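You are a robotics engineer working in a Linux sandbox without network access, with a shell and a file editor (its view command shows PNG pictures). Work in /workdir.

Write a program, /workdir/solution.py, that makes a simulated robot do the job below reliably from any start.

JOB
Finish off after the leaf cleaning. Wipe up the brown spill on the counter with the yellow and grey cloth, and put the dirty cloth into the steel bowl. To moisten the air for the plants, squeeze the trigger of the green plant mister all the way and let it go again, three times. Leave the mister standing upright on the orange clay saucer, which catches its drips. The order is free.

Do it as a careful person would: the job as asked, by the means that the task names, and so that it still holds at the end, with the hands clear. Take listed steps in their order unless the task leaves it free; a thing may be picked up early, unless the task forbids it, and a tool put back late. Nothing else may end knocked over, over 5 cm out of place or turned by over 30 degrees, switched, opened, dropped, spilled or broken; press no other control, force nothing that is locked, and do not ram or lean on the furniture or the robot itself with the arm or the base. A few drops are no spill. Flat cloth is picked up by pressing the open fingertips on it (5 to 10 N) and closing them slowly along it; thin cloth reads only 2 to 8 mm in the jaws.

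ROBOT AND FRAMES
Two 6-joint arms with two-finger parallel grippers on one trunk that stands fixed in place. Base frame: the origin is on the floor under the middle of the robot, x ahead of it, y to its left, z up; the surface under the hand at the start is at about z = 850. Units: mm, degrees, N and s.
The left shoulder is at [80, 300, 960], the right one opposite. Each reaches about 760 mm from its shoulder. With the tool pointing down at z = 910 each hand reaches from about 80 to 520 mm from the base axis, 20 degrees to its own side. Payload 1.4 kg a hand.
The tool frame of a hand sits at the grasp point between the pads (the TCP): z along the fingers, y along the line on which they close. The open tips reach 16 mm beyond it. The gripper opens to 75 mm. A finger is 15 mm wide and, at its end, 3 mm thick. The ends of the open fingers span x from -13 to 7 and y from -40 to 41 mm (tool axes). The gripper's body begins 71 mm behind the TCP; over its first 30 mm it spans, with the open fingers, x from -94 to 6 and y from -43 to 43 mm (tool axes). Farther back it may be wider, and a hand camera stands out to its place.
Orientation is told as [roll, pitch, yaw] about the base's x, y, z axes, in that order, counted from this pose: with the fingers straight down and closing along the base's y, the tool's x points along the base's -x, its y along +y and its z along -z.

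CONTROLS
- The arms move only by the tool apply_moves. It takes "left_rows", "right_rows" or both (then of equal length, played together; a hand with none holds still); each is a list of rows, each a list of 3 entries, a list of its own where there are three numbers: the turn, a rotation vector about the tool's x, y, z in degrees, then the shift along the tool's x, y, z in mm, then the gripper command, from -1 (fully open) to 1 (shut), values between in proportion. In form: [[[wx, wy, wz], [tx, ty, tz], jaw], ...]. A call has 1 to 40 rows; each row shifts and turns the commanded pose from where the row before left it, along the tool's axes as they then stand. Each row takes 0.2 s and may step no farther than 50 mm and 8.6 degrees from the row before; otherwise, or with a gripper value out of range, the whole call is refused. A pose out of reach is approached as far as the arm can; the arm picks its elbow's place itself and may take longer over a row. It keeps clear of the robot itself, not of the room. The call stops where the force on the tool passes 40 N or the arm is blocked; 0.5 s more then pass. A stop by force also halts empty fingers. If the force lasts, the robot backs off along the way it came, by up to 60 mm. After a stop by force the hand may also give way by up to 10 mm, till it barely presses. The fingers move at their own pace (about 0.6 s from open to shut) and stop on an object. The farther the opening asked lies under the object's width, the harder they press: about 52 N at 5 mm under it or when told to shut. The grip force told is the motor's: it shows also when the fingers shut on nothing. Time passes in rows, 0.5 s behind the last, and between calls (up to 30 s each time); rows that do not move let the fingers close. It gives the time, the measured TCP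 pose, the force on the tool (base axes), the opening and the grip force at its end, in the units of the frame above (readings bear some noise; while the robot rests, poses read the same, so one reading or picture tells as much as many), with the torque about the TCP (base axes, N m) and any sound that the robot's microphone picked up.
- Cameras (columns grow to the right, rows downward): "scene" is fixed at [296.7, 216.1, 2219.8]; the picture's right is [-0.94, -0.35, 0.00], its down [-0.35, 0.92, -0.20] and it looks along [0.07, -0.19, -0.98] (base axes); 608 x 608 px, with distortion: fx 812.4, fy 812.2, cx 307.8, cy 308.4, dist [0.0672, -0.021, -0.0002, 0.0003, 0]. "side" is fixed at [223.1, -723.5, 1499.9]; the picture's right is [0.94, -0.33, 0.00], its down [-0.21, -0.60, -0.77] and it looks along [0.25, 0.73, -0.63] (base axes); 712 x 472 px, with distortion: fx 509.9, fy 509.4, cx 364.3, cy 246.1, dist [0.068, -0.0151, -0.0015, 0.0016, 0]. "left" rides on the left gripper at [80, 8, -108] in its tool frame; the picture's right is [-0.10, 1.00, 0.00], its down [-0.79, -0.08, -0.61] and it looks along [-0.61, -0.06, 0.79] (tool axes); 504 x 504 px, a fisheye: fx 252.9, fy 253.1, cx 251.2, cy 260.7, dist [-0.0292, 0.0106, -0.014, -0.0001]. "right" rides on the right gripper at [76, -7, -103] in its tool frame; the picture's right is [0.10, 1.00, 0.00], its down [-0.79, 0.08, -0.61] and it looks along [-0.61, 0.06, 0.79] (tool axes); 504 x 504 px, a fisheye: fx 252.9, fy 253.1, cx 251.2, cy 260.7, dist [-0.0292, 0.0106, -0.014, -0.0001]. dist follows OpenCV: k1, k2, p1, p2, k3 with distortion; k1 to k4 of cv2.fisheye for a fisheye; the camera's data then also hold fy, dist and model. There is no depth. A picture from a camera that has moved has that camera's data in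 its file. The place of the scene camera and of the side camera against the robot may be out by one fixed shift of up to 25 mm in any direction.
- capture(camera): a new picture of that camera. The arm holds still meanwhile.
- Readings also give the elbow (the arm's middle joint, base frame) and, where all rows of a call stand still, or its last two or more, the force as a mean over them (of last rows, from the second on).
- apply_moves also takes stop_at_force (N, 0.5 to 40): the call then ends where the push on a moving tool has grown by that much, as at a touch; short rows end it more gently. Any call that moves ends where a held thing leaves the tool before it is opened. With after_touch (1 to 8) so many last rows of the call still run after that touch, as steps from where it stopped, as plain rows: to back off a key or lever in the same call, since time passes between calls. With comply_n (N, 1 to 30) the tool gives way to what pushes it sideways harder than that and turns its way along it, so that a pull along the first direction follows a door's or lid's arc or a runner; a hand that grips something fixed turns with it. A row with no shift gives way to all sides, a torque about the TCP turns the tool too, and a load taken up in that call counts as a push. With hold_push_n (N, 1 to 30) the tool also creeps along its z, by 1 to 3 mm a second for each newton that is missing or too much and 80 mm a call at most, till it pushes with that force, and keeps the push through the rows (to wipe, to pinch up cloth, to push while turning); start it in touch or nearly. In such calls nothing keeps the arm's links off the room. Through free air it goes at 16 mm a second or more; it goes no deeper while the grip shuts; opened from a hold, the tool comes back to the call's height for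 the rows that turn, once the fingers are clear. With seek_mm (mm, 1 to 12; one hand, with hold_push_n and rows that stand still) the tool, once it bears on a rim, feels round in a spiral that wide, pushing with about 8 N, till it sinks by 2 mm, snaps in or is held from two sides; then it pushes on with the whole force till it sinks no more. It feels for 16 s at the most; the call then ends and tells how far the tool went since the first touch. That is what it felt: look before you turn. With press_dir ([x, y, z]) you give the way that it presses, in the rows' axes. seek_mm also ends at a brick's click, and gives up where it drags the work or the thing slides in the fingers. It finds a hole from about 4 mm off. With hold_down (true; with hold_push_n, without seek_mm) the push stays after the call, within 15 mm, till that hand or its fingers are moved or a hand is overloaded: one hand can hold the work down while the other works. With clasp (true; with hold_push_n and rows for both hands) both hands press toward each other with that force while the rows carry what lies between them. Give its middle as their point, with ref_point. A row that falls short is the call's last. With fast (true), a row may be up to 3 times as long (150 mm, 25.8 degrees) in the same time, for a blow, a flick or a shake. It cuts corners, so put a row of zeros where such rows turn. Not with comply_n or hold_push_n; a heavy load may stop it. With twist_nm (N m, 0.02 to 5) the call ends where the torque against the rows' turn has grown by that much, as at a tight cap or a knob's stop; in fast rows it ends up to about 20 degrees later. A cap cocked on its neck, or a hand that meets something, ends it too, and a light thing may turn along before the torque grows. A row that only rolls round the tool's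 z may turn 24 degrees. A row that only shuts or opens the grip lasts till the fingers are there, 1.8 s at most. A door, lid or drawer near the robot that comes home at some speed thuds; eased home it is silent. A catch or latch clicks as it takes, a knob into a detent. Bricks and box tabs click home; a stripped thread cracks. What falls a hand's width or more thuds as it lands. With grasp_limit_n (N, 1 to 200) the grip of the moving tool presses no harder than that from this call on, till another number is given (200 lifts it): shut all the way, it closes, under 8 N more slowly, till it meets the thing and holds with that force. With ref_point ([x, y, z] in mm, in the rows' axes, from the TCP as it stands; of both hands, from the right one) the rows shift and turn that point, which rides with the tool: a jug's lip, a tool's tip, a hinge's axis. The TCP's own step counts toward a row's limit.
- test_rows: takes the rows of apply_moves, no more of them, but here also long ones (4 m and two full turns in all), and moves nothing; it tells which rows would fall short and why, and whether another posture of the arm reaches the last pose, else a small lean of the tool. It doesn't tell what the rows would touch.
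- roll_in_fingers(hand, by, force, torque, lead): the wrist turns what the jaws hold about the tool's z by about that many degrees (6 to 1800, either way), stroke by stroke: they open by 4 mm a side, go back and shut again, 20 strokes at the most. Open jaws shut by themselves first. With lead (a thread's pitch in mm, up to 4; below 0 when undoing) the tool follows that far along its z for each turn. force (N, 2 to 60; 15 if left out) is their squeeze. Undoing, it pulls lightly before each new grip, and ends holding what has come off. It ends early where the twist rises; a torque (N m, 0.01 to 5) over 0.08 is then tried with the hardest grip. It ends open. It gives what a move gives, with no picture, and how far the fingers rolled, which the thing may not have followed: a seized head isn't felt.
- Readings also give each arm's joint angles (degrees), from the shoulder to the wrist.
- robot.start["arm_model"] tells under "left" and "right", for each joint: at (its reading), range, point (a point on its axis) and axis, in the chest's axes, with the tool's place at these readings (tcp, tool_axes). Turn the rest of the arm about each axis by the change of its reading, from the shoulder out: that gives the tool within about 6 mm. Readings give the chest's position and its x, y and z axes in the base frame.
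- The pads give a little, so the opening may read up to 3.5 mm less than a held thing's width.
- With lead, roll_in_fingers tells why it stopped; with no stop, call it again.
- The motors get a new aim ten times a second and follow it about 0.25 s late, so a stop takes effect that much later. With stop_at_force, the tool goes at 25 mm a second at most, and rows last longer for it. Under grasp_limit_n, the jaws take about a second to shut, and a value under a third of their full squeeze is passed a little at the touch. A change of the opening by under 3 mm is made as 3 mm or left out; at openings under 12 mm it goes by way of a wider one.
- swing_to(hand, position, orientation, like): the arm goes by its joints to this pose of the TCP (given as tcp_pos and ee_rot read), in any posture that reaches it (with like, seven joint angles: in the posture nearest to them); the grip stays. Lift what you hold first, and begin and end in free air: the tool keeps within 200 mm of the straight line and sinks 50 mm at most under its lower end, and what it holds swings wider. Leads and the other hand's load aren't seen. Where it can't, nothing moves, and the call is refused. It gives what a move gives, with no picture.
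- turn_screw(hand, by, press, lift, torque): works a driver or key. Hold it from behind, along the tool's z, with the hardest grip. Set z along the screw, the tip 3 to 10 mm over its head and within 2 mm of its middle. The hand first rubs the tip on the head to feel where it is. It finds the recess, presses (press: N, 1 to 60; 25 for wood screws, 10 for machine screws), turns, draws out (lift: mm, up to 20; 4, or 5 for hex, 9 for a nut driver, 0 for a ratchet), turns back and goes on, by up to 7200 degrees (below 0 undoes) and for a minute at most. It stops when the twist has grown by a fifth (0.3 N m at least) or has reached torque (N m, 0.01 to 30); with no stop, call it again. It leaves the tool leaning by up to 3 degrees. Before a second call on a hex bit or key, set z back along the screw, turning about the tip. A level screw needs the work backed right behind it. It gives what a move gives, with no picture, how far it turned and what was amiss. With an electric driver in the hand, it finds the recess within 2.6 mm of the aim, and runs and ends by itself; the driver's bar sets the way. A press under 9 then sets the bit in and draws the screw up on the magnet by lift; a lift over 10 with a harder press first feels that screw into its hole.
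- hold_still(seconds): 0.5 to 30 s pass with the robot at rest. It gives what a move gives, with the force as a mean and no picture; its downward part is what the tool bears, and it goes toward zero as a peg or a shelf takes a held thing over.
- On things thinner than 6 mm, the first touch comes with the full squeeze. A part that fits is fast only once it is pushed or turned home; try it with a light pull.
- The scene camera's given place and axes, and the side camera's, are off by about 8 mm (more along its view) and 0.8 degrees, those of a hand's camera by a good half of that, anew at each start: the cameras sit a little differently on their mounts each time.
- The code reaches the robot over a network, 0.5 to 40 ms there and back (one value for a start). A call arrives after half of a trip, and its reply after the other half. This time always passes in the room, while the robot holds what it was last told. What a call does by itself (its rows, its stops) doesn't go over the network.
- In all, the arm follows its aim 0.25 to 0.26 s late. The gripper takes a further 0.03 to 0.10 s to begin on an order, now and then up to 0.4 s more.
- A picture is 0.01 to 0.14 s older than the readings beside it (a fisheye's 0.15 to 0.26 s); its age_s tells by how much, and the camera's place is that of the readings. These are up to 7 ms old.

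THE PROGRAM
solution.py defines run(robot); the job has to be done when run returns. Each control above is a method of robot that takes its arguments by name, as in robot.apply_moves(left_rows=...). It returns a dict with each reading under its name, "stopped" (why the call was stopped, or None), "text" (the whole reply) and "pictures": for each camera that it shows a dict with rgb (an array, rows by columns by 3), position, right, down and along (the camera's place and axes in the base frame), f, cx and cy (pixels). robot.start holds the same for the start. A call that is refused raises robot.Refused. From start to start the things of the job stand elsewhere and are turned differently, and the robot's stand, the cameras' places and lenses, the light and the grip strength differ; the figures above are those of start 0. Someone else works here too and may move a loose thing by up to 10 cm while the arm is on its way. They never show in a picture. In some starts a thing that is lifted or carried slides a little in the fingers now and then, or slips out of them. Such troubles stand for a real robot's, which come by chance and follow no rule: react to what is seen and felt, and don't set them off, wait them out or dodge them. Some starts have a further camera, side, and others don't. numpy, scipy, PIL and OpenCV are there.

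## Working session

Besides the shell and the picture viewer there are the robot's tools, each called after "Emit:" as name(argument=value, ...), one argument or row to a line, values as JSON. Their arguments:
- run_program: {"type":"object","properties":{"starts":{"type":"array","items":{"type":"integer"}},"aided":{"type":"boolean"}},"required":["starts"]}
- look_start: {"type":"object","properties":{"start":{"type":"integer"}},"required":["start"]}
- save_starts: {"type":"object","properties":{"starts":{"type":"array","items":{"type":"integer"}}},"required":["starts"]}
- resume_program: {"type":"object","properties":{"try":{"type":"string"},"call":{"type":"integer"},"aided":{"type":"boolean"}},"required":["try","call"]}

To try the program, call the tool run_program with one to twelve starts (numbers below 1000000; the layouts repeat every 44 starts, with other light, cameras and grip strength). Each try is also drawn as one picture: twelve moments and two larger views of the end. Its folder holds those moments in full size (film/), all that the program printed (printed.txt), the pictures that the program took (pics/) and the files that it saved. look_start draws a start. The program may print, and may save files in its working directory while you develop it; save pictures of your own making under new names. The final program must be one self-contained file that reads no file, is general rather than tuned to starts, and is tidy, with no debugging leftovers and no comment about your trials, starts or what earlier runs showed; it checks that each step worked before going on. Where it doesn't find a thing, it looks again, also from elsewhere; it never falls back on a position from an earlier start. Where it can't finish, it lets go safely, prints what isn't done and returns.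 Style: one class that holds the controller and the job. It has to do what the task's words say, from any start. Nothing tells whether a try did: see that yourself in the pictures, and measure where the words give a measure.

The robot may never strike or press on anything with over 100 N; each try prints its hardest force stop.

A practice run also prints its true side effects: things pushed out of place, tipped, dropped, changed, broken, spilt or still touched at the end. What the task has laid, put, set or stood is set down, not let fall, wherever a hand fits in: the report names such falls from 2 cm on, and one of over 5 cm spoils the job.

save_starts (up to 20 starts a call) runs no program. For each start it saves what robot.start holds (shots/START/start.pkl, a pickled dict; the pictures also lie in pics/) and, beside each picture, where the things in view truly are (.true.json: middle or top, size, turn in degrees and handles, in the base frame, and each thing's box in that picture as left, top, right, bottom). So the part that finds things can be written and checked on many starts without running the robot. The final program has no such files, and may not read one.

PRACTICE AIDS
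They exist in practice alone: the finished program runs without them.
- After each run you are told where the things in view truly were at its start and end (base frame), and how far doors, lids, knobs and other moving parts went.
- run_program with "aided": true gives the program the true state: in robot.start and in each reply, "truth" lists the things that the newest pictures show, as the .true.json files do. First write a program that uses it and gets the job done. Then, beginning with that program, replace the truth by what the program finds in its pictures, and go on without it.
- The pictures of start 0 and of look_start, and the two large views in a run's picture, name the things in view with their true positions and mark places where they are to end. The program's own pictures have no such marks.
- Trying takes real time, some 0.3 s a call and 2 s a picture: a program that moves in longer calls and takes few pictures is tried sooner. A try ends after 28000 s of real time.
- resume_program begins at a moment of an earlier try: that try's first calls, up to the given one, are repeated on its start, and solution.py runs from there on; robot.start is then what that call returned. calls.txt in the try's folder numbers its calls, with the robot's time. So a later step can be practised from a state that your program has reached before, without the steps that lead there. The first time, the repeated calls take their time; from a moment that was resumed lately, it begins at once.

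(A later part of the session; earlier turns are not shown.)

```bash
cd /workdir && cat src/30_models.py src/40_find.py
```

```text
    # ------------------------------------------------------------------- shapes

    @classmethod
    def mister_parts(cls):
        """The mister's green parts, its label and its white head: x toward the nozzle, z up from the foot."""
        green = [cls.lathe([(0, 30.5), (3, 33), (33, 33)], 32),
                 cls.lathe([(89, 33), (101, 33), (106, 31.8), (141.5, 12)], 32),
                 cls.lathe([(141.5, 12), (162, 12)]),
                 cls.lathe([(162, 14.5), (181, 14.5)]),
                 cls.lathe([(181, 10.5), (194, 10.5)]),
                 cls.prism([(31, 200), (39, 200), (46, 175), (39.5, 175)], 6),
                 cls.prism([(46, 175), (39.5, 175), (38.5, 155), (43.5, 155)], 6),
                 cls.prism([(44, 205), (57, 205), (57, 221), (44, 221)], 8)]
        label = [cls.lathe([(33, 33), (89, 33)], 32)]
        head = [cls.prism([(43, 203), (43, 221), (39, 223), (-26, 221), (-33, 215), (-37, 200),
                           (-17, 193), (11, 193)], 12),
                cls.prism([(-37, 200), (-40, 185), (-35, 178), (-17, 193)], 12)]
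        return green, label, head

    @staticmethod
    def finger_parts(opening):
        """The fingers in the tool frame, and the block that they stand on."""
        fingers = []
        face = opening / 2
        for side in (-1, 1):
            sections = [[[6, side * face, z], [6, side * (face + thick), z],
                         [back, side * face, z], [back, side * (face + 1), z]]
                        for z, back, thick in FINGER_SECTIONS]
            fingers += [np.array(a + b, float) for a, b in zip(sections, sections[1:])]
        block = np.array(list(itertools.product((-90, 8), (-25 - face, 25 + face), (-35, -70))), float)
        return fingers, [block]

    # ----------------------------------------------------------- finding things

    def plan_view(self, pic, image, height, unseen=0.0):
        """The image laid out on the plan, as if all in it were at this height over the counter."""
        pixels = self.project(pic, np.dstack([PLAN, np.full(PLAN.shape[:2], COUNTER + height)])).astype(np.float32)
        view = cv2.remap(image.astype(np.float32), pixels[..., 0], pixels[..., 1], cv2.INTER_LINEAR)
        view[~self.in_view(pic, pixels)] = unseen
        return view

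    def balanced(self, pic):
        """The picture's colours, scaled so that the bare counter has 1 in each."""
        if 'balanced' not in pic:
            rgb = cv2.GaussianBlur(pic['rgb'].astype(np.float32), (0, 0), 0.7)
            middle = (abs(PLAN[..., 0] - 600) < 230) & (abs(PLAN[..., 1]) < 300)
            colours = self.plan_view(pic, rgb, 0)[middle]
            light = colours.min(1)
            pale = colours[(light >= 0.6 * np.percentile(light, 90)) & (light >= 0.6 * colours.max(1))]
            pic['balanced'] = rgb / np.maximum(np.median(pale, 0) if len(pale) else rgb.mean((0, 1)), 1)
        return pic['balanced']

    @staticmethod
    def greenness(rgb):
        rgb = rgb.astype(np.float32)
        return rgb[..., 1] - 0.9 * rgb[..., 0] - 0.25 * rgb[..., 2]

    @staticmethod
    def blobs(mask, least_area):
        """The connected patches of a plan mask with at least that many square mm, largest first."""
        labels, count = ndimage.label(mask)
        areas = np.bincount(labels.ravel(), minlength=count + 1)[1:] * PLAN_STEP ** 2
        return [labels == 1 + i for i in np.argsort(-areas) if areas[i] >= least_area]

    def find_round(self, pic, image, height, radius, inner, outer):
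        """Middle and contrast of the circle where the image is highest just inside against just outside."""
        reach = int((radius + outer[1]) / PLAN_STEP) + 1
        beyond = np.hypot(*np.mgrid[-reach:reach + 1, -reach:reach + 1]) * PLAN_STEP - radius
        inside, outside = (((beyond >= low) & (beyond <= high)).astype(np.float32) for low, high in (inner, outer))
        score = cv2.filter2D(self.plan_view(pic, image, height), -1, inside / inside.sum() - outside / outside.sum(),
                             borderType=cv2.BORDER_REPLICATE)
        score[PLAN[..., 0] < 300] = 0
        peak = np.unravel_index(np.argmax(score), score.shape)
        top = (score > 0.93 * score[peak]) & (np.linalg.norm(PLAN - PLAN[peak], axis=-1) < 15)
        return np.r_[PLAN[top].mean(0), COUNTER] if top.any() else None, score[peak]

    def find_saucer(self, pic):
        red, green, _ = np.moveaxis(self.balanced(pic), -1, 0)
        orange = np.clip(((red - green) / (red + green + 0.1) - 0.08) / 0.12, 0, 1)
        middle, contrast = self.find_round(pic, orange, SAUCER_HEIGHT, SAUCER_RADIUS, (-12, -1), (1, 12))
        return middle if contrast > 0.35 else None

    def find_bowl(self, pic):
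        dark = np.clip((0.8 - self.balanced(pic).max(-1)) / 0.3, 0, 1)
        middle, contrast = self.find_round(pic, dark, BOWL_HEIGHT, BOWL_RADIUS, (-18, -7), (-4, 8))
        return middle if contrast > 0.3 else None

    def match_model(self, pic, layers, pose, ways, reach):
        """Slide a model along two ways, up to reach pixels, to where the picture speaks most for it.

        layers: from back to front, pairs of evidence (an image from -1 to 1, or None) and convex parts.
        Returns the evidence summed under the model, its mean, and the pose.
        """
        origin, axes = pose
        outlines = [[self.project(pic, part @ axes.T + origin) for part in parts] for _, parts in layers]
        corners = np.vstack(sum(outlines, []))
        low = np.floor(corners.min(0))
        size = np.minimum(np.ceil(corners.max(0) - low).astype(int) + 1, 900)
        canvas = np.zeros(size[::-1], np.uint8)
        for number, group in enumerate(outlines, 1):
            for outline in group:
                hull = cv2.convexHull(((outline - low) * 16).astype(np.int32))
                cv2.fillConvexPoly(canvas, hull, number, shift=4)
        score, area = 0, 1
        for number, (evidence, _) in enumerate(layers, 1):
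            if evidence is not None:
                window = cv2.warpAffine(evidence, np.c_[np.eye(2), reach - low], tuple(size + 2 * reach))
                score = score + cv2.matchTemplate(window, (canvas == number).astype(np.float32), cv2.TM_CCORR)
                area += (canvas == number).sum()
        _, total, _, place = cv2.minMaxLoc(score)
        middle = origin + 120 * axes[:, 2]
        rates = (self.project(pic, middle + ways) - self.project(pic, middle)).T
        return total, total / area, (origin + np.linalg.solve(rates, np.subtract(place, reach)) @ ways, axes)

    def match_mister(self, pic, pose, reach, head_only=False):
        """Match the mister, or just its head and nozzle, in a picture from above."""
        if 'green' not in pic:
            pic['green'] = np.clip((self.greenness(self.balanced(pic)) - 0.02) / 0.12, -1, 1)
            blue = self.balanced(pic)[..., 2]
            around = cv2.medianBlur((100 * np.where(blue < 0.7, 0.95, np.minimum(blue, 2))).astype(np.uint8), 61) / 100
            pic['white'] = np.clip((blue / around - 1.1) / 0.1, -1, 1).astype(np.float32)
        body, label, head = self.mister_parts()
        layers = [(pic['green'], body[:1]), (None, label), (pic['green'], body[1:-1]),
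                  (pic['green'], body[-1:]), (pic['white'], head)]
        return self.match_model(pic, layers[3:] if head_only else layers, pose, np.eye(3)[:2], reach)

    def find_mister(self, pic):
        """Pose of the upright mister in a picture from above, or None."""
        green = self.plan_view(pic, self.greenness(self.balanced(pic)), 100) > 0.1
        matches = [self.match_mister(pic, (np.r_[PLAN[blob].mean(0), COUNTER], self.turn(yaw * UP)), 25)
                   for blob in self.blobs(green, 600)[:3] for yaw in range(0, 360, 12)]
        if not matches:
            return None
        foot, axes = max(matches, key=lambda match: match[0])[2]
        _, share, pose = max((self.match_mister(pic, (foot, self.turn(yaw * UP) @ axes), 5)
                              for yaw in range(-10, 11, 2)), key=lambda match: match[0])
        self.dbg = share
        return pose if share > 0.4 else None

    def find_cloth(self, pic):
        """Plan points of the cloth's yellow face, or None."""
        red, green, blue = np.moveaxis(self.balanced(pic), -1, 0)
        yellow = (np.minimum(red, green) - blue > 0.15 * green + 0.05) & (green > 0.95 * red) & (red > 0.7 * green)
        patches = self.blobs(self.plan_view(pic, yellow, 10) > 0.5, 2500)
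        return PLAN[patches[0]] if patches else None

    def brownness(self, pic):
        """On the plan, how much browner than the bare counter each place is; not a number where it is hidden."""
        red, green, blue = np.moveaxis(self.plan_view(pic, self.balanced(pic), 0), -1, 0)
        warmth = (red - blue) / (red + blue + 0.05)
        redness = (red - green) / (red + green + 0.05)
        plain = (green > 0.4) & (redness > 0.1 * warmth - 0.03) & (redness < 0.5 * warmth + 0.03)
        plain &= (warmth > -0.08) & (warmth < 0.27)
        return np.where(plain, warmth, np.nan)

    def find_spill(self, pic):
        """Plan mask of the spill with the drops round it, or None."""
        brown = ndimage.binary_opening(self.brownness(pic) > 0.06) & (PLAN[..., 0] > 300)
        patches = self.blobs(ndimage.binary_opening(brown, iterations=3), 900)
        return brown & ndimage.binary_dilation(patches[0], iterations=10) if patches else None
```

```bash
cd /workdir && cat src/50_arm.py
```

```text
    # ------------------------------------------------------------ the arm's shape

    def joints(self, hand, pose):
        """A point on each joint's axis and the axes for a tool pose, and about how many mm the arm has to spare."""
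        position, axes = pose
        ahead = axes[:, 2]
        wrist = position - axes @ WRIST_TO_TCP
        outward = self.unit((wrist - self.base[hand]) * LEVEL)
        side = np.array([-outward[1], outward[0], 0])
        link = self.unit(ahead - side * (ahead @ side))
        shoulder, bend = self.base[hand] + SHOULDER_OFFSET * outward, wrist - WRIST_LINK * link
        span = np.linalg.norm(bend - shoulder)
        line = (bend - shoulder) / span
        part = (UPPER_ARM ** 2 - FOREARM ** 2 + span ** 2) / (2 * span)
        elbow = shoulder + part * line + np.sqrt(max(UPPER_ARM ** 2 - part ** 2, 0)) * np.cross(line, side)
        forearm = self.unit(bend - elbow)
        nod = np.degrees(np.arctan2(np.cross(forearm, link) @ side, forearm @ link)) - 13.8
        sway = np.degrees(np.arcsin(np.clip(ahead @ side, -1, 1)))
        roll = np.degrees(np.arccos(np.clip(axes[:, 1] @ self.unit(side - ahead * (ahead @ side)), -1, 1)))
        spare = min(UPPER_ARM + FOREARM - span, (bend - shoulder) @ outward - 20, span - 150,
                    2 * (88 - abs(nod)), 2 * (80 - abs(sway)), 2 * (115 - roll))
        return (np.array([self.base[hand], shoulder, elbow, bend, wrist, wrist]),
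                np.array([UP, side, side, side, np.cross(link, side), ahead]), spare)

    def jacobian(self, hand, pose):
        """The tool's shift (mm) and turn (radians) for a radian of each joint."""
        points, axes, _ = self.joints(hand, pose)
        return np.hstack([np.cross(axes, pose[0] - points), axes]).T

    def joint_way(self, hand, start, goal):
        """How far each joint turns between two poses near each other."""
        twist = np.r_[goal[0] - start[0], np.radians(self.turn_vector(goal[1] @ start[1].T))]
        weights = np.array([1, 1, 1, 200, 200, 200])
        jacobian = self.jacobian(hand, goal) * weights[:, None]
        return np.linalg.solve(jacobian.T @ jacobian + 25 * np.eye(6), jacobian.T @ (twist * weights))

    def balls(self, hand, pose):
        """Middles and radii of balls that fill the arm and the hand."""
        points, _, _ = self.joints(hand, pose)
        shares = np.linspace(0, 1, 9)[1:, None]
        arm = np.vstack([a + shares * (b - a) for a, b in zip(points[1:4], points[2:5])])
        return (np.vstack([arm, HAND_BALLS[:, :3] @ pose[1].T + pose[0]]),
                np.r_[ARM_RADII, HAND_BALLS[:, 3]])

    @staticmethod
    def from_post(points, foot, radius, low, high):
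        """Distances from an upright cylinder."""
        beside = np.hypot(*(points - foot)[:, :2].T) - radius
        beyond = abs(points[:, 2] - foot[2] - (low + high) / 2) - (high - low) / 2
        return np.hypot(np.maximum(beside, 0), np.maximum(beyond, 0)) + np.minimum(np.maximum(beside, beyond), 0)

    def from_bowl(self, points):
        """Distances from the bowl's wall."""
        radius, height = np.hypot(*(points - self.bowl)[:, :2].T), points[:, 2] - COUNTER - BOWL_HEIGHT
        return np.where(height > 0, np.hypot(radius - BOWL_RADIUS, height),
                        abs(np.hypot(radius, 0.95 * height) - BOWL_RADIUS))

    def room(self, hand, pose, with_mister=True):
        """How far the arm keeps from the counter and the things on it."""
        points, radii = self.balls(hand, pose)
        gaps = [np.where((points[:, 0] > 250) & (np.linalg.norm(points - pose[0], axis=1) > 75), points[:, 2] - COUNTER, 500)]
        if self.bowl is not None:
            gaps.append(self.from_bowl(points))
        if self.saucer is not None:
            gaps.append(self.from_post(points, self.saucer, SAUCER_RADIUS, 0, SAUCER_HEIGHT))
        if self.mister is not None and with_mister:
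            gaps += [self.from_post(points, self.mister[0], 33, 0, 150),
                     self.from_post(points, self.mister[0], 58, 150, 225)]
        return (np.min(gaps, axis=0) - radii).min()

    def between(self, poses, step, turn=7.0):
        """Poses along the straight lines through the given ones, without the first."""
        filled = []
        for (a, a_axes), (b, b_axes) in zip(poses, poses[1:]):
            vector = self.turn_vector(b_axes @ a_axes.T)
            count = int(max(1, np.ceil(np.linalg.norm(b - a) / step), np.ceil(np.linalg.norm(vector) / turn)))
            filled += [(a + (b - a) * k / count, self.turn(vector * k / count) @ a_axes) for k in range(1, count + 1)]
        return filled

    def ease(self, hand, poses, with_mister=True, enough=30):
        """The least room along a path, in mm up to enough; the arm's limits count as a lack of room."""
        least = enough
        for pose in [poses[0], *self.between(poses, 25, 12)][::-1]:
            least = min(least, 10 + 2 * self.joints(hand, pose)[2], self.room(hand, pose, with_mister))
            if least < -30:
                break
        return least

    # ------------------------------------------------------------------- moving

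    def pose(self, hand):
        return self.readings[hand + '_tcp_pos'] + self.offset[hand], self.attitude(*self.readings[hand + '_ee_rot'])

    def resync(self, hand):
        """Take it that the hand is told to be where it has come to rest."""
        self.trim[hand] = np.zeros(6)
        self.load[hand] = max(self.load[hand], 0.0)
        self.command[hand] = self.aim(hand, self.pose(hand))

    def play(self, hand, commands, openings=None, **options):
        """Send the hand through these commanded poses, a row each; returns the last reply."""
        openings = [self.opening[hand]] * len(commands) if openings is None else openings
        rows = [[self.turn_vector(axes.T @ next_axes).tolist(), (axes.T @ (next_position - position)).tolist(),
                 float(np.clip(1 - 2 * opening / FULL_OPENING, -1, 1))]
                for (position, axes), (next_position, next_axes), opening
                in zip([self.command[hand], *commands], commands, openings)]
        self.command[hand], self.opening[hand] = commands[-1], openings[-1]
        for first in range(0, len(rows), 40):
            reply = self.robot.apply_moves(**{hand + '_rows': rows[first:first + 40]}, **options)
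            self.readings.update(reply)
            if reply['stopped'] or 'out of reach' in reply['text']:
                self.resync(hand)
                break
        return reply

    def aim(self, hand, pose, sliding=np.zeros(6)):
        """The command that brings the soft arm to a pose, against its load and its joints' friction."""
        points, axes, _ = self.joints(hand, pose)
        angles = self.trim[hand] + self.load[hand] * SOFTNESS * self.jacobian(hand, pose)[2] + STICKING * sliding
        position, tool = pose
        for point, axis, angle in zip(points[::-1], axes[::-1], angles[::-1]):
            spin = self.turn(np.degrees(angle) * axis)
            position, tool = point + spin @ (position - point), spin @ tool
        return position, tool

    def move(self, hand, *poses, step=40, **options):
        """Take the hand along straight lines through the poses."""
        path = [self.pose(hand), *self.between([self.pose(hand), *poses], 60, 20)]
        sliding = np.clip(self.joint_way(hand, path[-2], path[-1]) / np.radians(0.15), -1, 1)
        commands = [self.command[hand], *(self.aim(hand, pose) for pose in path[1:-1]), self.aim(hand, path[-1], sliding)]
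        return self.play(hand, self.between(commands, step), **options)

    def settle(self, hand, pose, within=1.5, tries=4, step=40):
        """Move to a pose and correct what is left; tells whether the hand is there."""
        for _ in range(tries):
            if self.move(hand, pose, step=step)['stopped']:
                return False
            if np.linalg.norm(self.pose(hand)[0] - pose[0]) < within:
                return True
            rest = self.joint_way(hand, self.pose(hand), pose)
            self.trim[hand] += 0.7 * rest / max(1, abs(rest).max() / 0.025)
        return False

    def set_opening(self, hand, opening, rows=1, rest=0, **options):
        openings = [*np.linspace(self.opening[hand], opening, rows + 1)[1:], *[opening] * rest]
        return self.play(hand, [self.command[hand]] * len(openings), openings, **options)

    def tool_pose(self, position, tilt, yaw):
        """The tool leaning by tilt from straight down, its fingers pointing toward yaw."""
        return np.array(position, float), self.attitude(0, -tilt, yaw)

    @staticmethod
    def yaw_of(axes):
        return np.degrees(np.arctan2(-axes[0, 1], axes[1, 1]))

    @staticmethod
    def tilt_of(axes):
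        return np.degrees(np.arccos(np.clip(-axes[2, 2], -1, 1)))

    def bearing(self, hand, place):
        return np.degrees(np.arctan2(*(place[:2] - self.base[hand][:2])[::-1]))

    def parking(self, hand):
        yaw = 15 if hand == LEFT else -40
        place = self.base[hand] + self.turn(yaw * UP) @ [260, 0, 0]
        return self.tool_pose([*place[:2], COUNTER + 230], 50, yaw)

    def travel(self, hand, goal):
        """Take the empty hand to a pose, by a way that keeps clear of things."""
        def above(pose, height, back):
            yaw, tilt = self.yaw_of(pose[1]), self.tilt_of(pose[1])
            place = pose[0] - self.turn(yaw * UP) @ [back, 0, 0]
            return self.tool_pose([*place[:2], max(place[2], COUNTER + height)], np.clip(tilt, 0.7 * height - 85, 70), yaw)

        start = self.pose(hand)
        ways = [[goal]] + [[above(start, height, leave), above(goal, height, arrive), goal]
                           for height, leave, arrive in itertools.product((150, 210, 270), (0, 60), (0, 60))]
        ways += [[above(goal, height, arrive), goal] for height in (150, 210, 270) for arrive in (0, 60)]
        enough = min(30, self.ease(hand, [start]), self.ease(hand, [goal]))

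        def merit(way):
            length = sum(np.linalg.norm(b[0] - a[0]) for a, b in zip([start, *way], way))
            return self.ease(hand, [start, *way], enough=enough) - 0.01 * length

        way = max(ways, key=merit)
        if self.ease(hand, [start, *way]) < min(enough, 5) - 5:
            raise Unfinished(f'the {hand} hand has no clear way')
        self.trim[hand][:] = 0
        if self.move(hand, *way)['stopped']:
            raise Unfinished(f'the {hand} hand met something on its way')

    def park(self, hand):
        position, axes = self.pose(hand)
        if np.linalg.norm(position - self.parking(hand)[0]) > 25:
            if position[2] < COUNTER + 100:
                raised = self.tool_pose([*position[:2], COUNTER + 150], max(self.tilt_of(axes), 12), self.yaw_of(axes))
                self.move(hand, raised, step=25)
            self.travel(hand, self.parking(hand))

    def shift_frame(self, hand, shift):
        """Learn that the hand is that far from where it was thought; the other one is taken to be alike till it is known."""
        self.placed.add(hand)
        for each in HANDS:
            if each == hand or each not in self.placed:
                self.offset[each] = self.offset[each] + shift
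                self.base[each] = self.base[each] + shift
                self.command[each] = (self.command[each][0] + shift, self.command[each][1])

    @staticmethod
    def other(hand):
        return RIGHT if hand == LEFT else LEFT

    # ------------------------------------------------------------------ looking

    def look(self, camera):
        reply = self.robot.capture(camera=camera)
        self.readings.update(reply)
        pic = dict(reply['pictures'][camera])
        pic['position'] = np.array(pic['position'], float)
        if camera in HANDS:
            pic['position'] += self.offset[camera]
            self.correct_mount(camera, pic)
        return pic

    def views(self):
        """Pictures of the counter, from ever more places."""
        yield self.look('scene')
        for hand in HANDS:
            self.park(hand)
        yield self.look('scene')
        if 'side' in self.robot.start['pictures']:
            yield self.look('side')
        for hand, yaw in ((LEFT, -30), (RIGHT, 30)):
            self.travel(hand, self.tool_pose(self.base[hand] + self.turn(yaw * UP) @ [330, 0, 220], 50, yaw))
            pic = self.look(hand)
            self.park(hand)
            yield pic

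    def refresh(self, pic, *names):
        """Update those of these things that the picture shows; returns the others."""
        missing = []
        for name in names:
            found = getattr(self, 'find_' + name)(pic)
            if found is None:
                missing.append(name)
            else:
                setattr(self, name, found)
        return missing

    def survey(self, *names):
        """Find these things anew."""
        for pic in self.views():
            names = self.refresh(pic, *names)
            if not names:
                return
        raise Unfinished('could not find the ' + ' and the '.join(names))

    def correct_mount(self, hand, pic):
        """Place a hand's camera by the open fingers that it sees."""
        position, axes = self.pose(hand)
        camera_axes = np.array([pic['right'], pic['down'], pic['along']]).T
        if self.mount_share[hand] < 0.95 and self.readings[hand + '_opening'] > FULL_OPENING - 1.5:
            fingers, block = self.finger_parts(FULL_OPENING)
            layers = [(-pic['rgb'].mean(2), fingers), (None, block)]
            (origin, seen), share, _ = self.fit_model(pic, layers, (position, axes), [4, 4, 4, 0.4, 0.4, 0.4], [12, 6, 3, 2])
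            if share > max(0.6, self.mount_share[hand]):
                self.mount[hand] = (seen.T @ (pic['position'] - origin), seen.T @ camera_axes)
                self.mount_share[hand] = share
        if hand in self.mount:
            pic['position'] = position + axes @ self.mount[hand][0]
            pic['right'], pic['down'], pic['along'] = (axes @ self.mount[hand][1]).T
```

```bash
cd /workdir && cat src/60_mister.py
```

```text
    # --------------------------------------------------------------- the mister

    def search_mister(self, pic, green):
        """Roughly where a hand's camera shows the mister, some way from its last known place."""
        body, label, _ = self.mister_parts()
        evidence = np.clip(green / np.percentile(pic['rgb'][..., 1], 80) / 0.06 - 1.3, -1, 1).astype(np.float32)
        foot, axes = self.mister
        ahead = self.unit((foot - pic['position']) * LEVEL)
        ways = np.array([np.cross(UP, ahead), UP])
        for reach, depths in ((70, (-40, -20, 0, 20, 40)), (12, (-10, 0, 10))):
            foot = max((self.match_model(pic, [(None, label), (evidence, body)], (foot + depth * ahead, axes), ways, reach)
                        for depth in depths), key=lambda match: match[0])[2][0]
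        return foot

    def sight_mister(self, hand):
        """The mister's pose as the hand's camera shows it near its last known place, or None."""
        pic = self.look(hand)
        green = self.greenness(pic['rgb'])
        body, label, head = self.mister_parts()
        position, axes = self.pose(hand)
        hidden = [part @ axes.T + position for part in sum(self.finger_parts(self.readings[hand + '_opening']), [])]
        middle = np.array([0, 0, 150.0])
        layers = [(green, [part - middle for part in body]), (None, [part - middle for part in label + head])]
        feet = [self.mister[0], *(self.mister[0] + 12 * np.vstack([axes.T, -axes.T]))]
        if np.linalg.norm(self.collar(self.mister) - position) > 80:
            feet.insert(0, self.search_mister(pic, green))
        fits = []
        for foot in feet:
            fits.append(self.fit_model(pic, layers, (foot + self.mister[1] @ middle, self.mister[1]),
                                       [15, 15, 15, 5, 5, 3], [16, 10, 6, 3, 2], hidden))
            if fits[-1][1] > 0.85:
                break
        (origin, axes), share, strength = max(fits, key=lambda fit: fit[1])
        self.dbg = (pic, share, strength, (origin - axes @ middle, axes), hidden)
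        return (origin - axes @ middle, axes) if share > 0.6 and axes[2, 2] > 0.95 else None

    def grip_on(self, mister, yaw, place, back=0.0):
        """Tool pose for a grip from the side at this yaw against the mister, or that far before it."""
        foot, axes = mister
        forward, height, rise = place
        tool = axes @ self.attitude(0, -90 - rise, yaw)
        return foot + axes @ ([forward, 0, height] - self.turn(yaw * UP) @ [back, 0, 0]) - tool @ EDGE_POINT, tool

    def choose_grip(self, hand, mister, place):
        """The merit and the yaw against the mister of this hand's best grip."""
        def merit(yaw, skew):
            way = [self.grip_on(mister, yaw, place, back) for back in (STAND_OFF, 0)]
            return self.ease(hand, way, with_mister=False) - 0.7 * abs(skew)

        return max((merit(side + skew, skew), side + skew) for side in (-90, 90) for skew in (-12, -6, 0, 6, 12))

    @staticmethod
    def collar(mister):
        return mister[0] + 160 * mister[1][:, 2]

    def adopt(self, hand, seen):
        """Set the hand's frame by the mister, which it sees where it is known to stand."""
        shift = self.collar(self.mister) - self.collar(seen)
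        self.shift_frame(hand, shift)
        self.mister = seen[0] + shift, seen[1]

    def approach_mister(self, hand, yaw, place, opening):
        """Bring the fingers to just before the mister; tells whether it was found there."""
        self.opening[hand] = FULL_OPENING
        self.travel(hand, self.grip_on(self.mister, yaw, place, STAND_OFF))
        before = self.mister
        self.refresh(self.look('scene'), 'mister', 'bowl', 'saucer')
        if np.linalg.norm(self.collar(self.mister) - self.collar(before)) > 15:
            return False
        self.mister = before
        seen = self.sight_mister(hand)
        if seen is None or np.linalg.norm(self.collar(seen) - self.collar(self.mister)) > 70:
            return False
        self.adopt(hand, seen)
        self.opening[hand] = opening
        for back in (62, 32):
            way = [self.grip_on(self.mister, yaw, place, rest) for rest in (back, 0)]
            if self.ease(hand, way, with_mister=False) < 6:
                return False
            self.settle(hand, way[0], within=2.5, tries=3, step=20)
            seen = self.sight_mister(hand)
            if seen is None or np.linalg.norm(self.collar(seen) - self.collar(self.mister)) > 18:
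                return False
            self.adopt(hand, seen)
        return True

    def enclose_mister(self, hand, yaw, place):
        """Set the fingers on both sides of the collar, their sloping upper edge at the height of the trigger's knee."""
        for attempt in range(6):
            position = self.pose(hand)[0]
            foot, axes = self.mister
            goal = self.grip_on(self.mister, yaw, place)
            sink, aside, deeper = (position - goal[0]) @ goal[1]
            if abs(aside) < 3.5 and abs(sink) < 5 and abs(deeper) < 6 and abs(0.83 * deeper - sink) < 2.5 + 0.3 * attempt:
                return True
            if deeper < -15:
                self.settle(hand, self.grip_on(self.mister, yaw, place, 12), within=2, tries=3, step=10)
            self.settle(hand, goal, within=1.5, tries=2, step=8)
            seen = self.sight_mister(hand)
            if seen is None:
                return False
            self.mister = seen
        return False

    def withdraw(self, hand):
        """Draw the fingers back from the mister."""
        position, axes = self.pose(hand)
        self.move(hand, *self.way_out((position, axes)), step=15)

    def way_out(self, pose):
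        position, axes = pose
        ahead = self.unit(axes[:, 2] * LEVEL)
        return [(position - 15 * ahead, axes), (position - 45 * ahead + 20 * UP, axes), (position - 75 * ahead + 70 * UP, axes)]

    def squeeze(self, hand):
        """Pull the trigger and let it go; tells whether it went all the way."""
        position, axes = self.command[hand]
        # The hand follows the trigger, so that the bottle stays where it stands.
        commands = [(position - 7 * share * self.mister[1][:, 0], axes) for share in np.linspace(0, 1, 5)]
        openings = np.linspace(FULL_OPENING, 30, 5)
        shut, back = [1, 2, 3, 4, 4, 4, 4, 4], [3, 2, 1, 0, 0, 0, 0]
        reply = self.play(hand, [commands[i] for i in shut], openings[shut])
        note('   squeezed', reply[hand + '_opening'], reply[hand + '_gripper_force'])
        self.play(hand, [commands[i] for i in back], openings[back])
        return 'click' in reply['text'] or (44 < reply[hand + '_opening'] < 53 and reply[hand + '_gripper_force'] > 15)

    def mist(self):
        for _ in range(7):
            self.survey('mister', 'bowl', 'saucer')
            (merit, yaw), hand = max(((self.choose_grip(each, self.mister, TRIGGER_GRIP), each) for each in (LEFT, RIGHT)),
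                                     key=lambda choice: choice[0][0] + 15 * (choice[1] == LEFT))
            if merit < 0:
                raise Unfinished('the trigger is out of reach')
            self.park(self.other(hand))
            if not self.approach_mister(hand, yaw, TRIGGER_GRIP, FULL_OPENING):
                self.back_away(hand)
                continue
            while self.squeezes < SQUEEZES and self.enclose_mister(hand, yaw, TRIGGER_GRIP) and self.squeeze(hand):
                self.squeezes += 1
                seen = self.sight_mister(hand)
                if seen is None:
                    break
                self.mister = seen
            self.withdraw(hand)
            if self.squeezes == SQUEEZES:
                return
        raise Unfinished(f'the trigger was squeezed only {self.squeezes} times')

    def back_away(self, hand):
        if np.linalg.norm(self.pose(hand)[0] - self.collar(self.mister)) < 90:
            self.withdraw(hand)

    def held_at(self, hold, foot, yaw, lean=0):
        """Tool pose that has the held mister with its foot there; hold is its pose in the tool frame."""
        tool = self.attitude(0, -90, yaw)
        tipped = self.turn(-lean * tool[:, 1])
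        tool = tipped @ self.turn(np.degrees(np.cross(tool @ hold[1][:, 2], self.vertical))) @ tool
        return foot + 160 * tipped[:, 2] + 33 * np.sin(np.radians(lean)) * UP - tool @ self.collar(hold), tool

    def planned_hold(self, yaw, place):
        position, axes = self.grip_on((np.zeros(3), np.eye(3)), yaw, place)
        return -position @ axes, axes.T

    def stance_pose(self, hand, hold, spot, stance, height=0.0):
        """Tool pose with the mister on or over a spot; a stance is a yaw, how far short of the spot, and a lean."""
        yaw, short, lean = stance
        return self.held_at(hold, spot - short * self.unit((spot - self.base[hand]) * LEVEL) + height * UP, yaw, lean)

    def stances(self, hand, hold, spot):
        """Merits and stances with which the held mister can be stood on a spot and let go, best first."""
        choices = []
        for yaws in self.bearing(hand, spot) + np.arange(-70, 71, 10).reshape(5, 3):
            group = []
            for yaw, (short, lean) in itertools.product(yaws, STRETCHES):
                over, down = (self.stance_pose(hand, hold, spot, (yaw, short, lean), height)
                              for height in (CARRY_HEIGHT - SAUCER_FLOOR, 0))
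                merit = self.ease(hand, [over, down, *self.way_out(down)], with_mister=False, enough=35)
                group.append((merit - 0.4 * short - 0.7 * lean - 0.03 * abs(yaw), (yaw, short, lean)))
            choices.append(max(group))
        return [choice for choice in sorted(choices, reverse=True) if choice[0] >= max(choices)[0] - 20]

    def carry_way(self, hand, hold, spot, stances):
        """The best low way to over this spot: its merit, its stance and a pose halfway."""
        position, axes = self.pose(hand)
        start, start_yaw = (position + axes @ self.collar(hold)) * LEVEL, self.yaw_of(axes)
        height = (COUNTER + CARRY_HEIGHT) * UP
        halfway = (start + spot * LEVEL) / 2
        away = self.unit((halfway - self.bowl) * LEVEL)
        ways = []
        for (merit, stance), bulge, turned in itertools.product(stances, (0, 30, 60, 90), (0.5, 1, 0)):
            swing = stance[0] - start_yaw
            way = [self.held_at(hold, start + height, start_yaw),
                   self.held_at(hold, halfway + bulge * away + height, start_yaw + turned * swing, stance[2] / 2),
                   self.stance_pose(hand, hold, spot * LEVEL + height, stance)]
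            passing = min(np.linalg.norm((pose[0] - self.bowl)[:2]) for pose in self.between(way, 20)) - BOWL_RADIUS - 40
            merit = min(merit, passing, self.ease(hand, way, with_mister=False))
            ways.append((merit - 0.03 * bulge - abs(turned - 0.5) - 0.03 * abs(swing), stance, way[1]))
        return max(ways, key=lambda way: way[0])

    def gripping(self, hand):
        return 17 < self.readings[hand + '_opening'] < 34

    def check_hold(self, hand, hold):
        """The mister's pose in the tool frame as it is now."""
        position, axes = self.pose(hand)
        self.mister = position + axes @ hold[0], axes @ hold[1]
        seen = self.sight_mister(hand)
        return hold if seen is None else (axes.T @ (seen[0] - position), axes.T @ seen[1])

    def bear(self, hand, weight, pose, step=12):
        self.load[hand] = weight
        return self.move(hand, pose, step=step)

    def lift_mister(self, hand):
        """Shut the fingers on the collar and take the weight; returns the mister's pose in the tool frame, or None."""
        self.set_opening(hand, 0, rows=5, rest=3)
        seen = self.sight_mister(hand) if self.gripping(hand) else None
        if seen is None:
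            return None
        position, axes = self.pose(hand)
        self.vertical = seen[1][:, 2]
        self.bear(hand, MISTER_WEIGHT, (position, axes))
        self.settle(hand, (position + CARRY_HEIGHT * UP, axes), within=3, tries=3, step=12)
        return axes.T @ (seen[0] - position), axes.T @ seen[1]

    def stand_mister(self, hand, goal):
        """Lower the mister till something bears it; tells whether that was at the height it should be."""
        self.settle(hand, (goal[0] + 8 * UP, goal[1]), within=3, tries=2, step=8)
        self.trim[hand][:] = 0
        self.bear(hand, 0.0, goal, step=7)
        note('   too high by', self.pose(hand)[0] - goal[0])
        return self.pose(hand)[0][2] < goal[0][2] + 13

    def let_go_mister(self, hand):
        self.trim[hand][:] = 0
        self.bear(hand, 0.0, self.pose(hand), step=8)
        self.set_opening(hand, self.readings[hand + '_opening'] - 5)
        self.set_opening(hand, COLLAR_OPENING, rows=4, rest=2)
        self.withdraw(hand)

    def carry_mister(self, hand, hold, staging=None):
        """Carry the held mister low to the saucer, or to a staging spot and its stance, and stand it there."""
        spot = stance = None
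        for _ in range(8):
            hold = self.check_hold(hand, hold)
            if not self.gripping(hand):
                return
            pic = self.look('scene')
            self.refresh(pic, 'saucer', 'bowl')
            self.place_by_head(hand, pic)
            before, spot = spot, self.saucer + SAUCER_FLOOR * UP if staging is None else staging[0]
            way = []
            if before is None or np.linalg.norm(spot - before) > 20:
                stances = self.stances(hand, hold, spot) if staging is None else [(30, staging[1])]
                merit, stance, halfway = self.carry_way(hand, hold, spot, stances)
                if merit < -12:
                    break
                way = [halfway]
            over = self.stance_pose(hand, hold, spot, stance, COUNTER + CARRY_HEIGHT - spot[2])
            distance = np.linalg.norm((over[0] - self.pose(hand)[0])[:2])
            if distance < 5:
                if self.stand_mister(hand, self.stance_pose(hand, hold, spot, stance)):
                    return
                self.load[hand] = MISTER_WEIGHT
            elif way and distance > 110:
                self.move(hand, halfway, (over[0] + 50 * self.unit(halfway[0] - over[0]), over[1]), step=20)
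            if self.gripping(hand):
                self.settle(hand, over, within=3, tries=3, step=12)
        if self.gripping(hand):
            self.stand_aside(hand, hold)

    def stand_aside(self, hand, hold):
        """Stand the held mister on the counter where it is, or just before the saucer."""
        position, axes = self.pose(hand)
        foot, yaw = (position + axes @ self.collar(hold)) * LEVEL + COUNTER * UP, self.yaw_of(axes)
        if np.linalg.norm(foot - self.saucer) < SAUCER_RADIUS + 50:
            feet = [self.saucer + self.turn(angle * UP) @ [SAUCER_RADIUS + 50, 0, 0] for angle in range(0, 360, 30)]
            foot = max(feet, key=lambda spot: min(self.ease(hand, [self.held_at(hold, spot, yaw)], with_mister=False),
                                                  np.linalg.norm(spot - self.bowl) - BOWL_RADIUS - 40))
            self.bear(hand, MISTER_WEIGHT, self.held_at(hold, foot + CARRY_HEIGHT * UP, yaw))
        self.stand_mister(hand, self.held_at(hold, foot, yaw))

    def place_by_head(self, hand, pic):
        """Set the hand's frame by the held mister's head, where this picture from above shows it."""
        axes = self.turn(np.degrees(np.arctan2(self.mister[1][1, 0], self.mister[1][0, 0])) * UP)
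        foot = self.collar(self.mister) - 160 * UP
        _, share, pose = self.match_mister(pic, (foot, axes), 12, head_only=True)
        note('   head', '%.2f' % share, pose[0] - foot)
        if share > 0.4:
            self.shift_frame(hand, pose[0] - foot)
            self.mister = self.mister[0] + pose[0] - foot, self.mister[1]

    def staging_place(self, hand, hold, place):
        """A spot and a stance where this hand can stand the mister so that the other one can take this grip on it."""
        choices = []
        for x, y, yaw in itertools.product(range(590, 750, 30), range(-120, 130, 30), range(-30, 31, 15)):
            foot = np.array([x, y, COUNTER])
            gaps = [np.linalg.norm(foot - self.saucer) - SAUCER_RADIUS, np.linalg.norm(foot - self.bowl) - BOWL_RADIUS]
            if self.cloth is not None:
                gaps.append(np.linalg.norm(self.cloth - foot[:2], axis=1).min() - 25)
            if self.spill is not None:
                gaps.append(np.linalg.norm(PLAN[self.spill] - foot[:2], axis=1).min())
            pose = self.held_at(hold, foot, yaw)
            merit = min(min(gaps) - 40, 10 + 2 * self.joints(hand, pose)[2])
            if merit > 10:
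                merit = min(merit, self.ease(hand, [pose, *self.way_out(pose)], with_mister=False),
                            self.choose_grip(self.other(hand), (foot, pose[1] @ hold[1]), place)[0])
                way = np.linalg.norm((foot - self.mister[0])[:2])
                choices.append((merit - 0.02 * way - 0.05 * abs(yaw), foot, (yaw, 0, 0)))
        if not choices:
            raise Unfinished('there is no place to hand the mister over')
        return max(choices, key=lambda choice: choice[0])[1:]

    def on_saucer(self):
        return np.linalg.norm((self.mister[0] - self.saucer)[:2]) < 27

    def plan_placing(self):
        """The hand, yaw and place of the next grip on the collar, and its staging if it cannot go to the saucer."""
        spot, self.vertical = self.saucer + SAUCER_FLOOR * UP, UP
        plans = []
        for hand, place in itertools.product(HANDS, COLLAR_GRIPS):
            taking, yaw = self.choose_grip(hand, self.mister, place)
            leaving = self.stances(hand, self.planned_hold(yaw, place), spot)[0][0]
            plans.append((min(taking, leaving + 5), leaving, taking, hand, yaw, place))
        note('   plans', [(round(p[1]), round(p[2])) for p in plans])
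        _, _, taking, hand, yaw, place = max(plans)
        best_place = max(plan[1:] for plan in plans if plan[3] == hand)[-1]
        helping, helper_yaw = self.choose_grip(self.other(hand), self.mister, COLLAR_GRIPS[0])
        if taking < 12 and helping > taking + 5:
            hand, yaw, place = self.other(hand), helper_yaw, COLLAR_GRIPS[0]
            return hand, yaw, place, self.staging_place(hand, self.planned_hold(yaw, place), best_place)
        if max(plans)[0] < -7:
            raise Unfinished('the mister or the saucer is out of reach')
        return hand, yaw, place, None

    def place_mister(self):
        for attempts_left in range(8, -1, -1):
            self.survey('mister', 'bowl', 'saucer')
            if self.on_saucer():
                return
            if not attempts_left:
                raise Unfinished('the mister is not on the saucer')
            self.refresh(self.look('scene'), 'cloth')
            hand, yaw, place, staging = self.plan_placing()
            self.park(self.other(hand))
            if not self.approach_mister(hand, yaw, place, COLLAR_OPENING):
                self.back_away(hand)
                continue
            hold = self.lift_mister(hand) if self.enclose_mister(hand, yaw, place) else None
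            if hold is not None:
                self.carry_mister(hand, hold, staging)
            self.let_go_mister(hand)
            self.park(hand)
```

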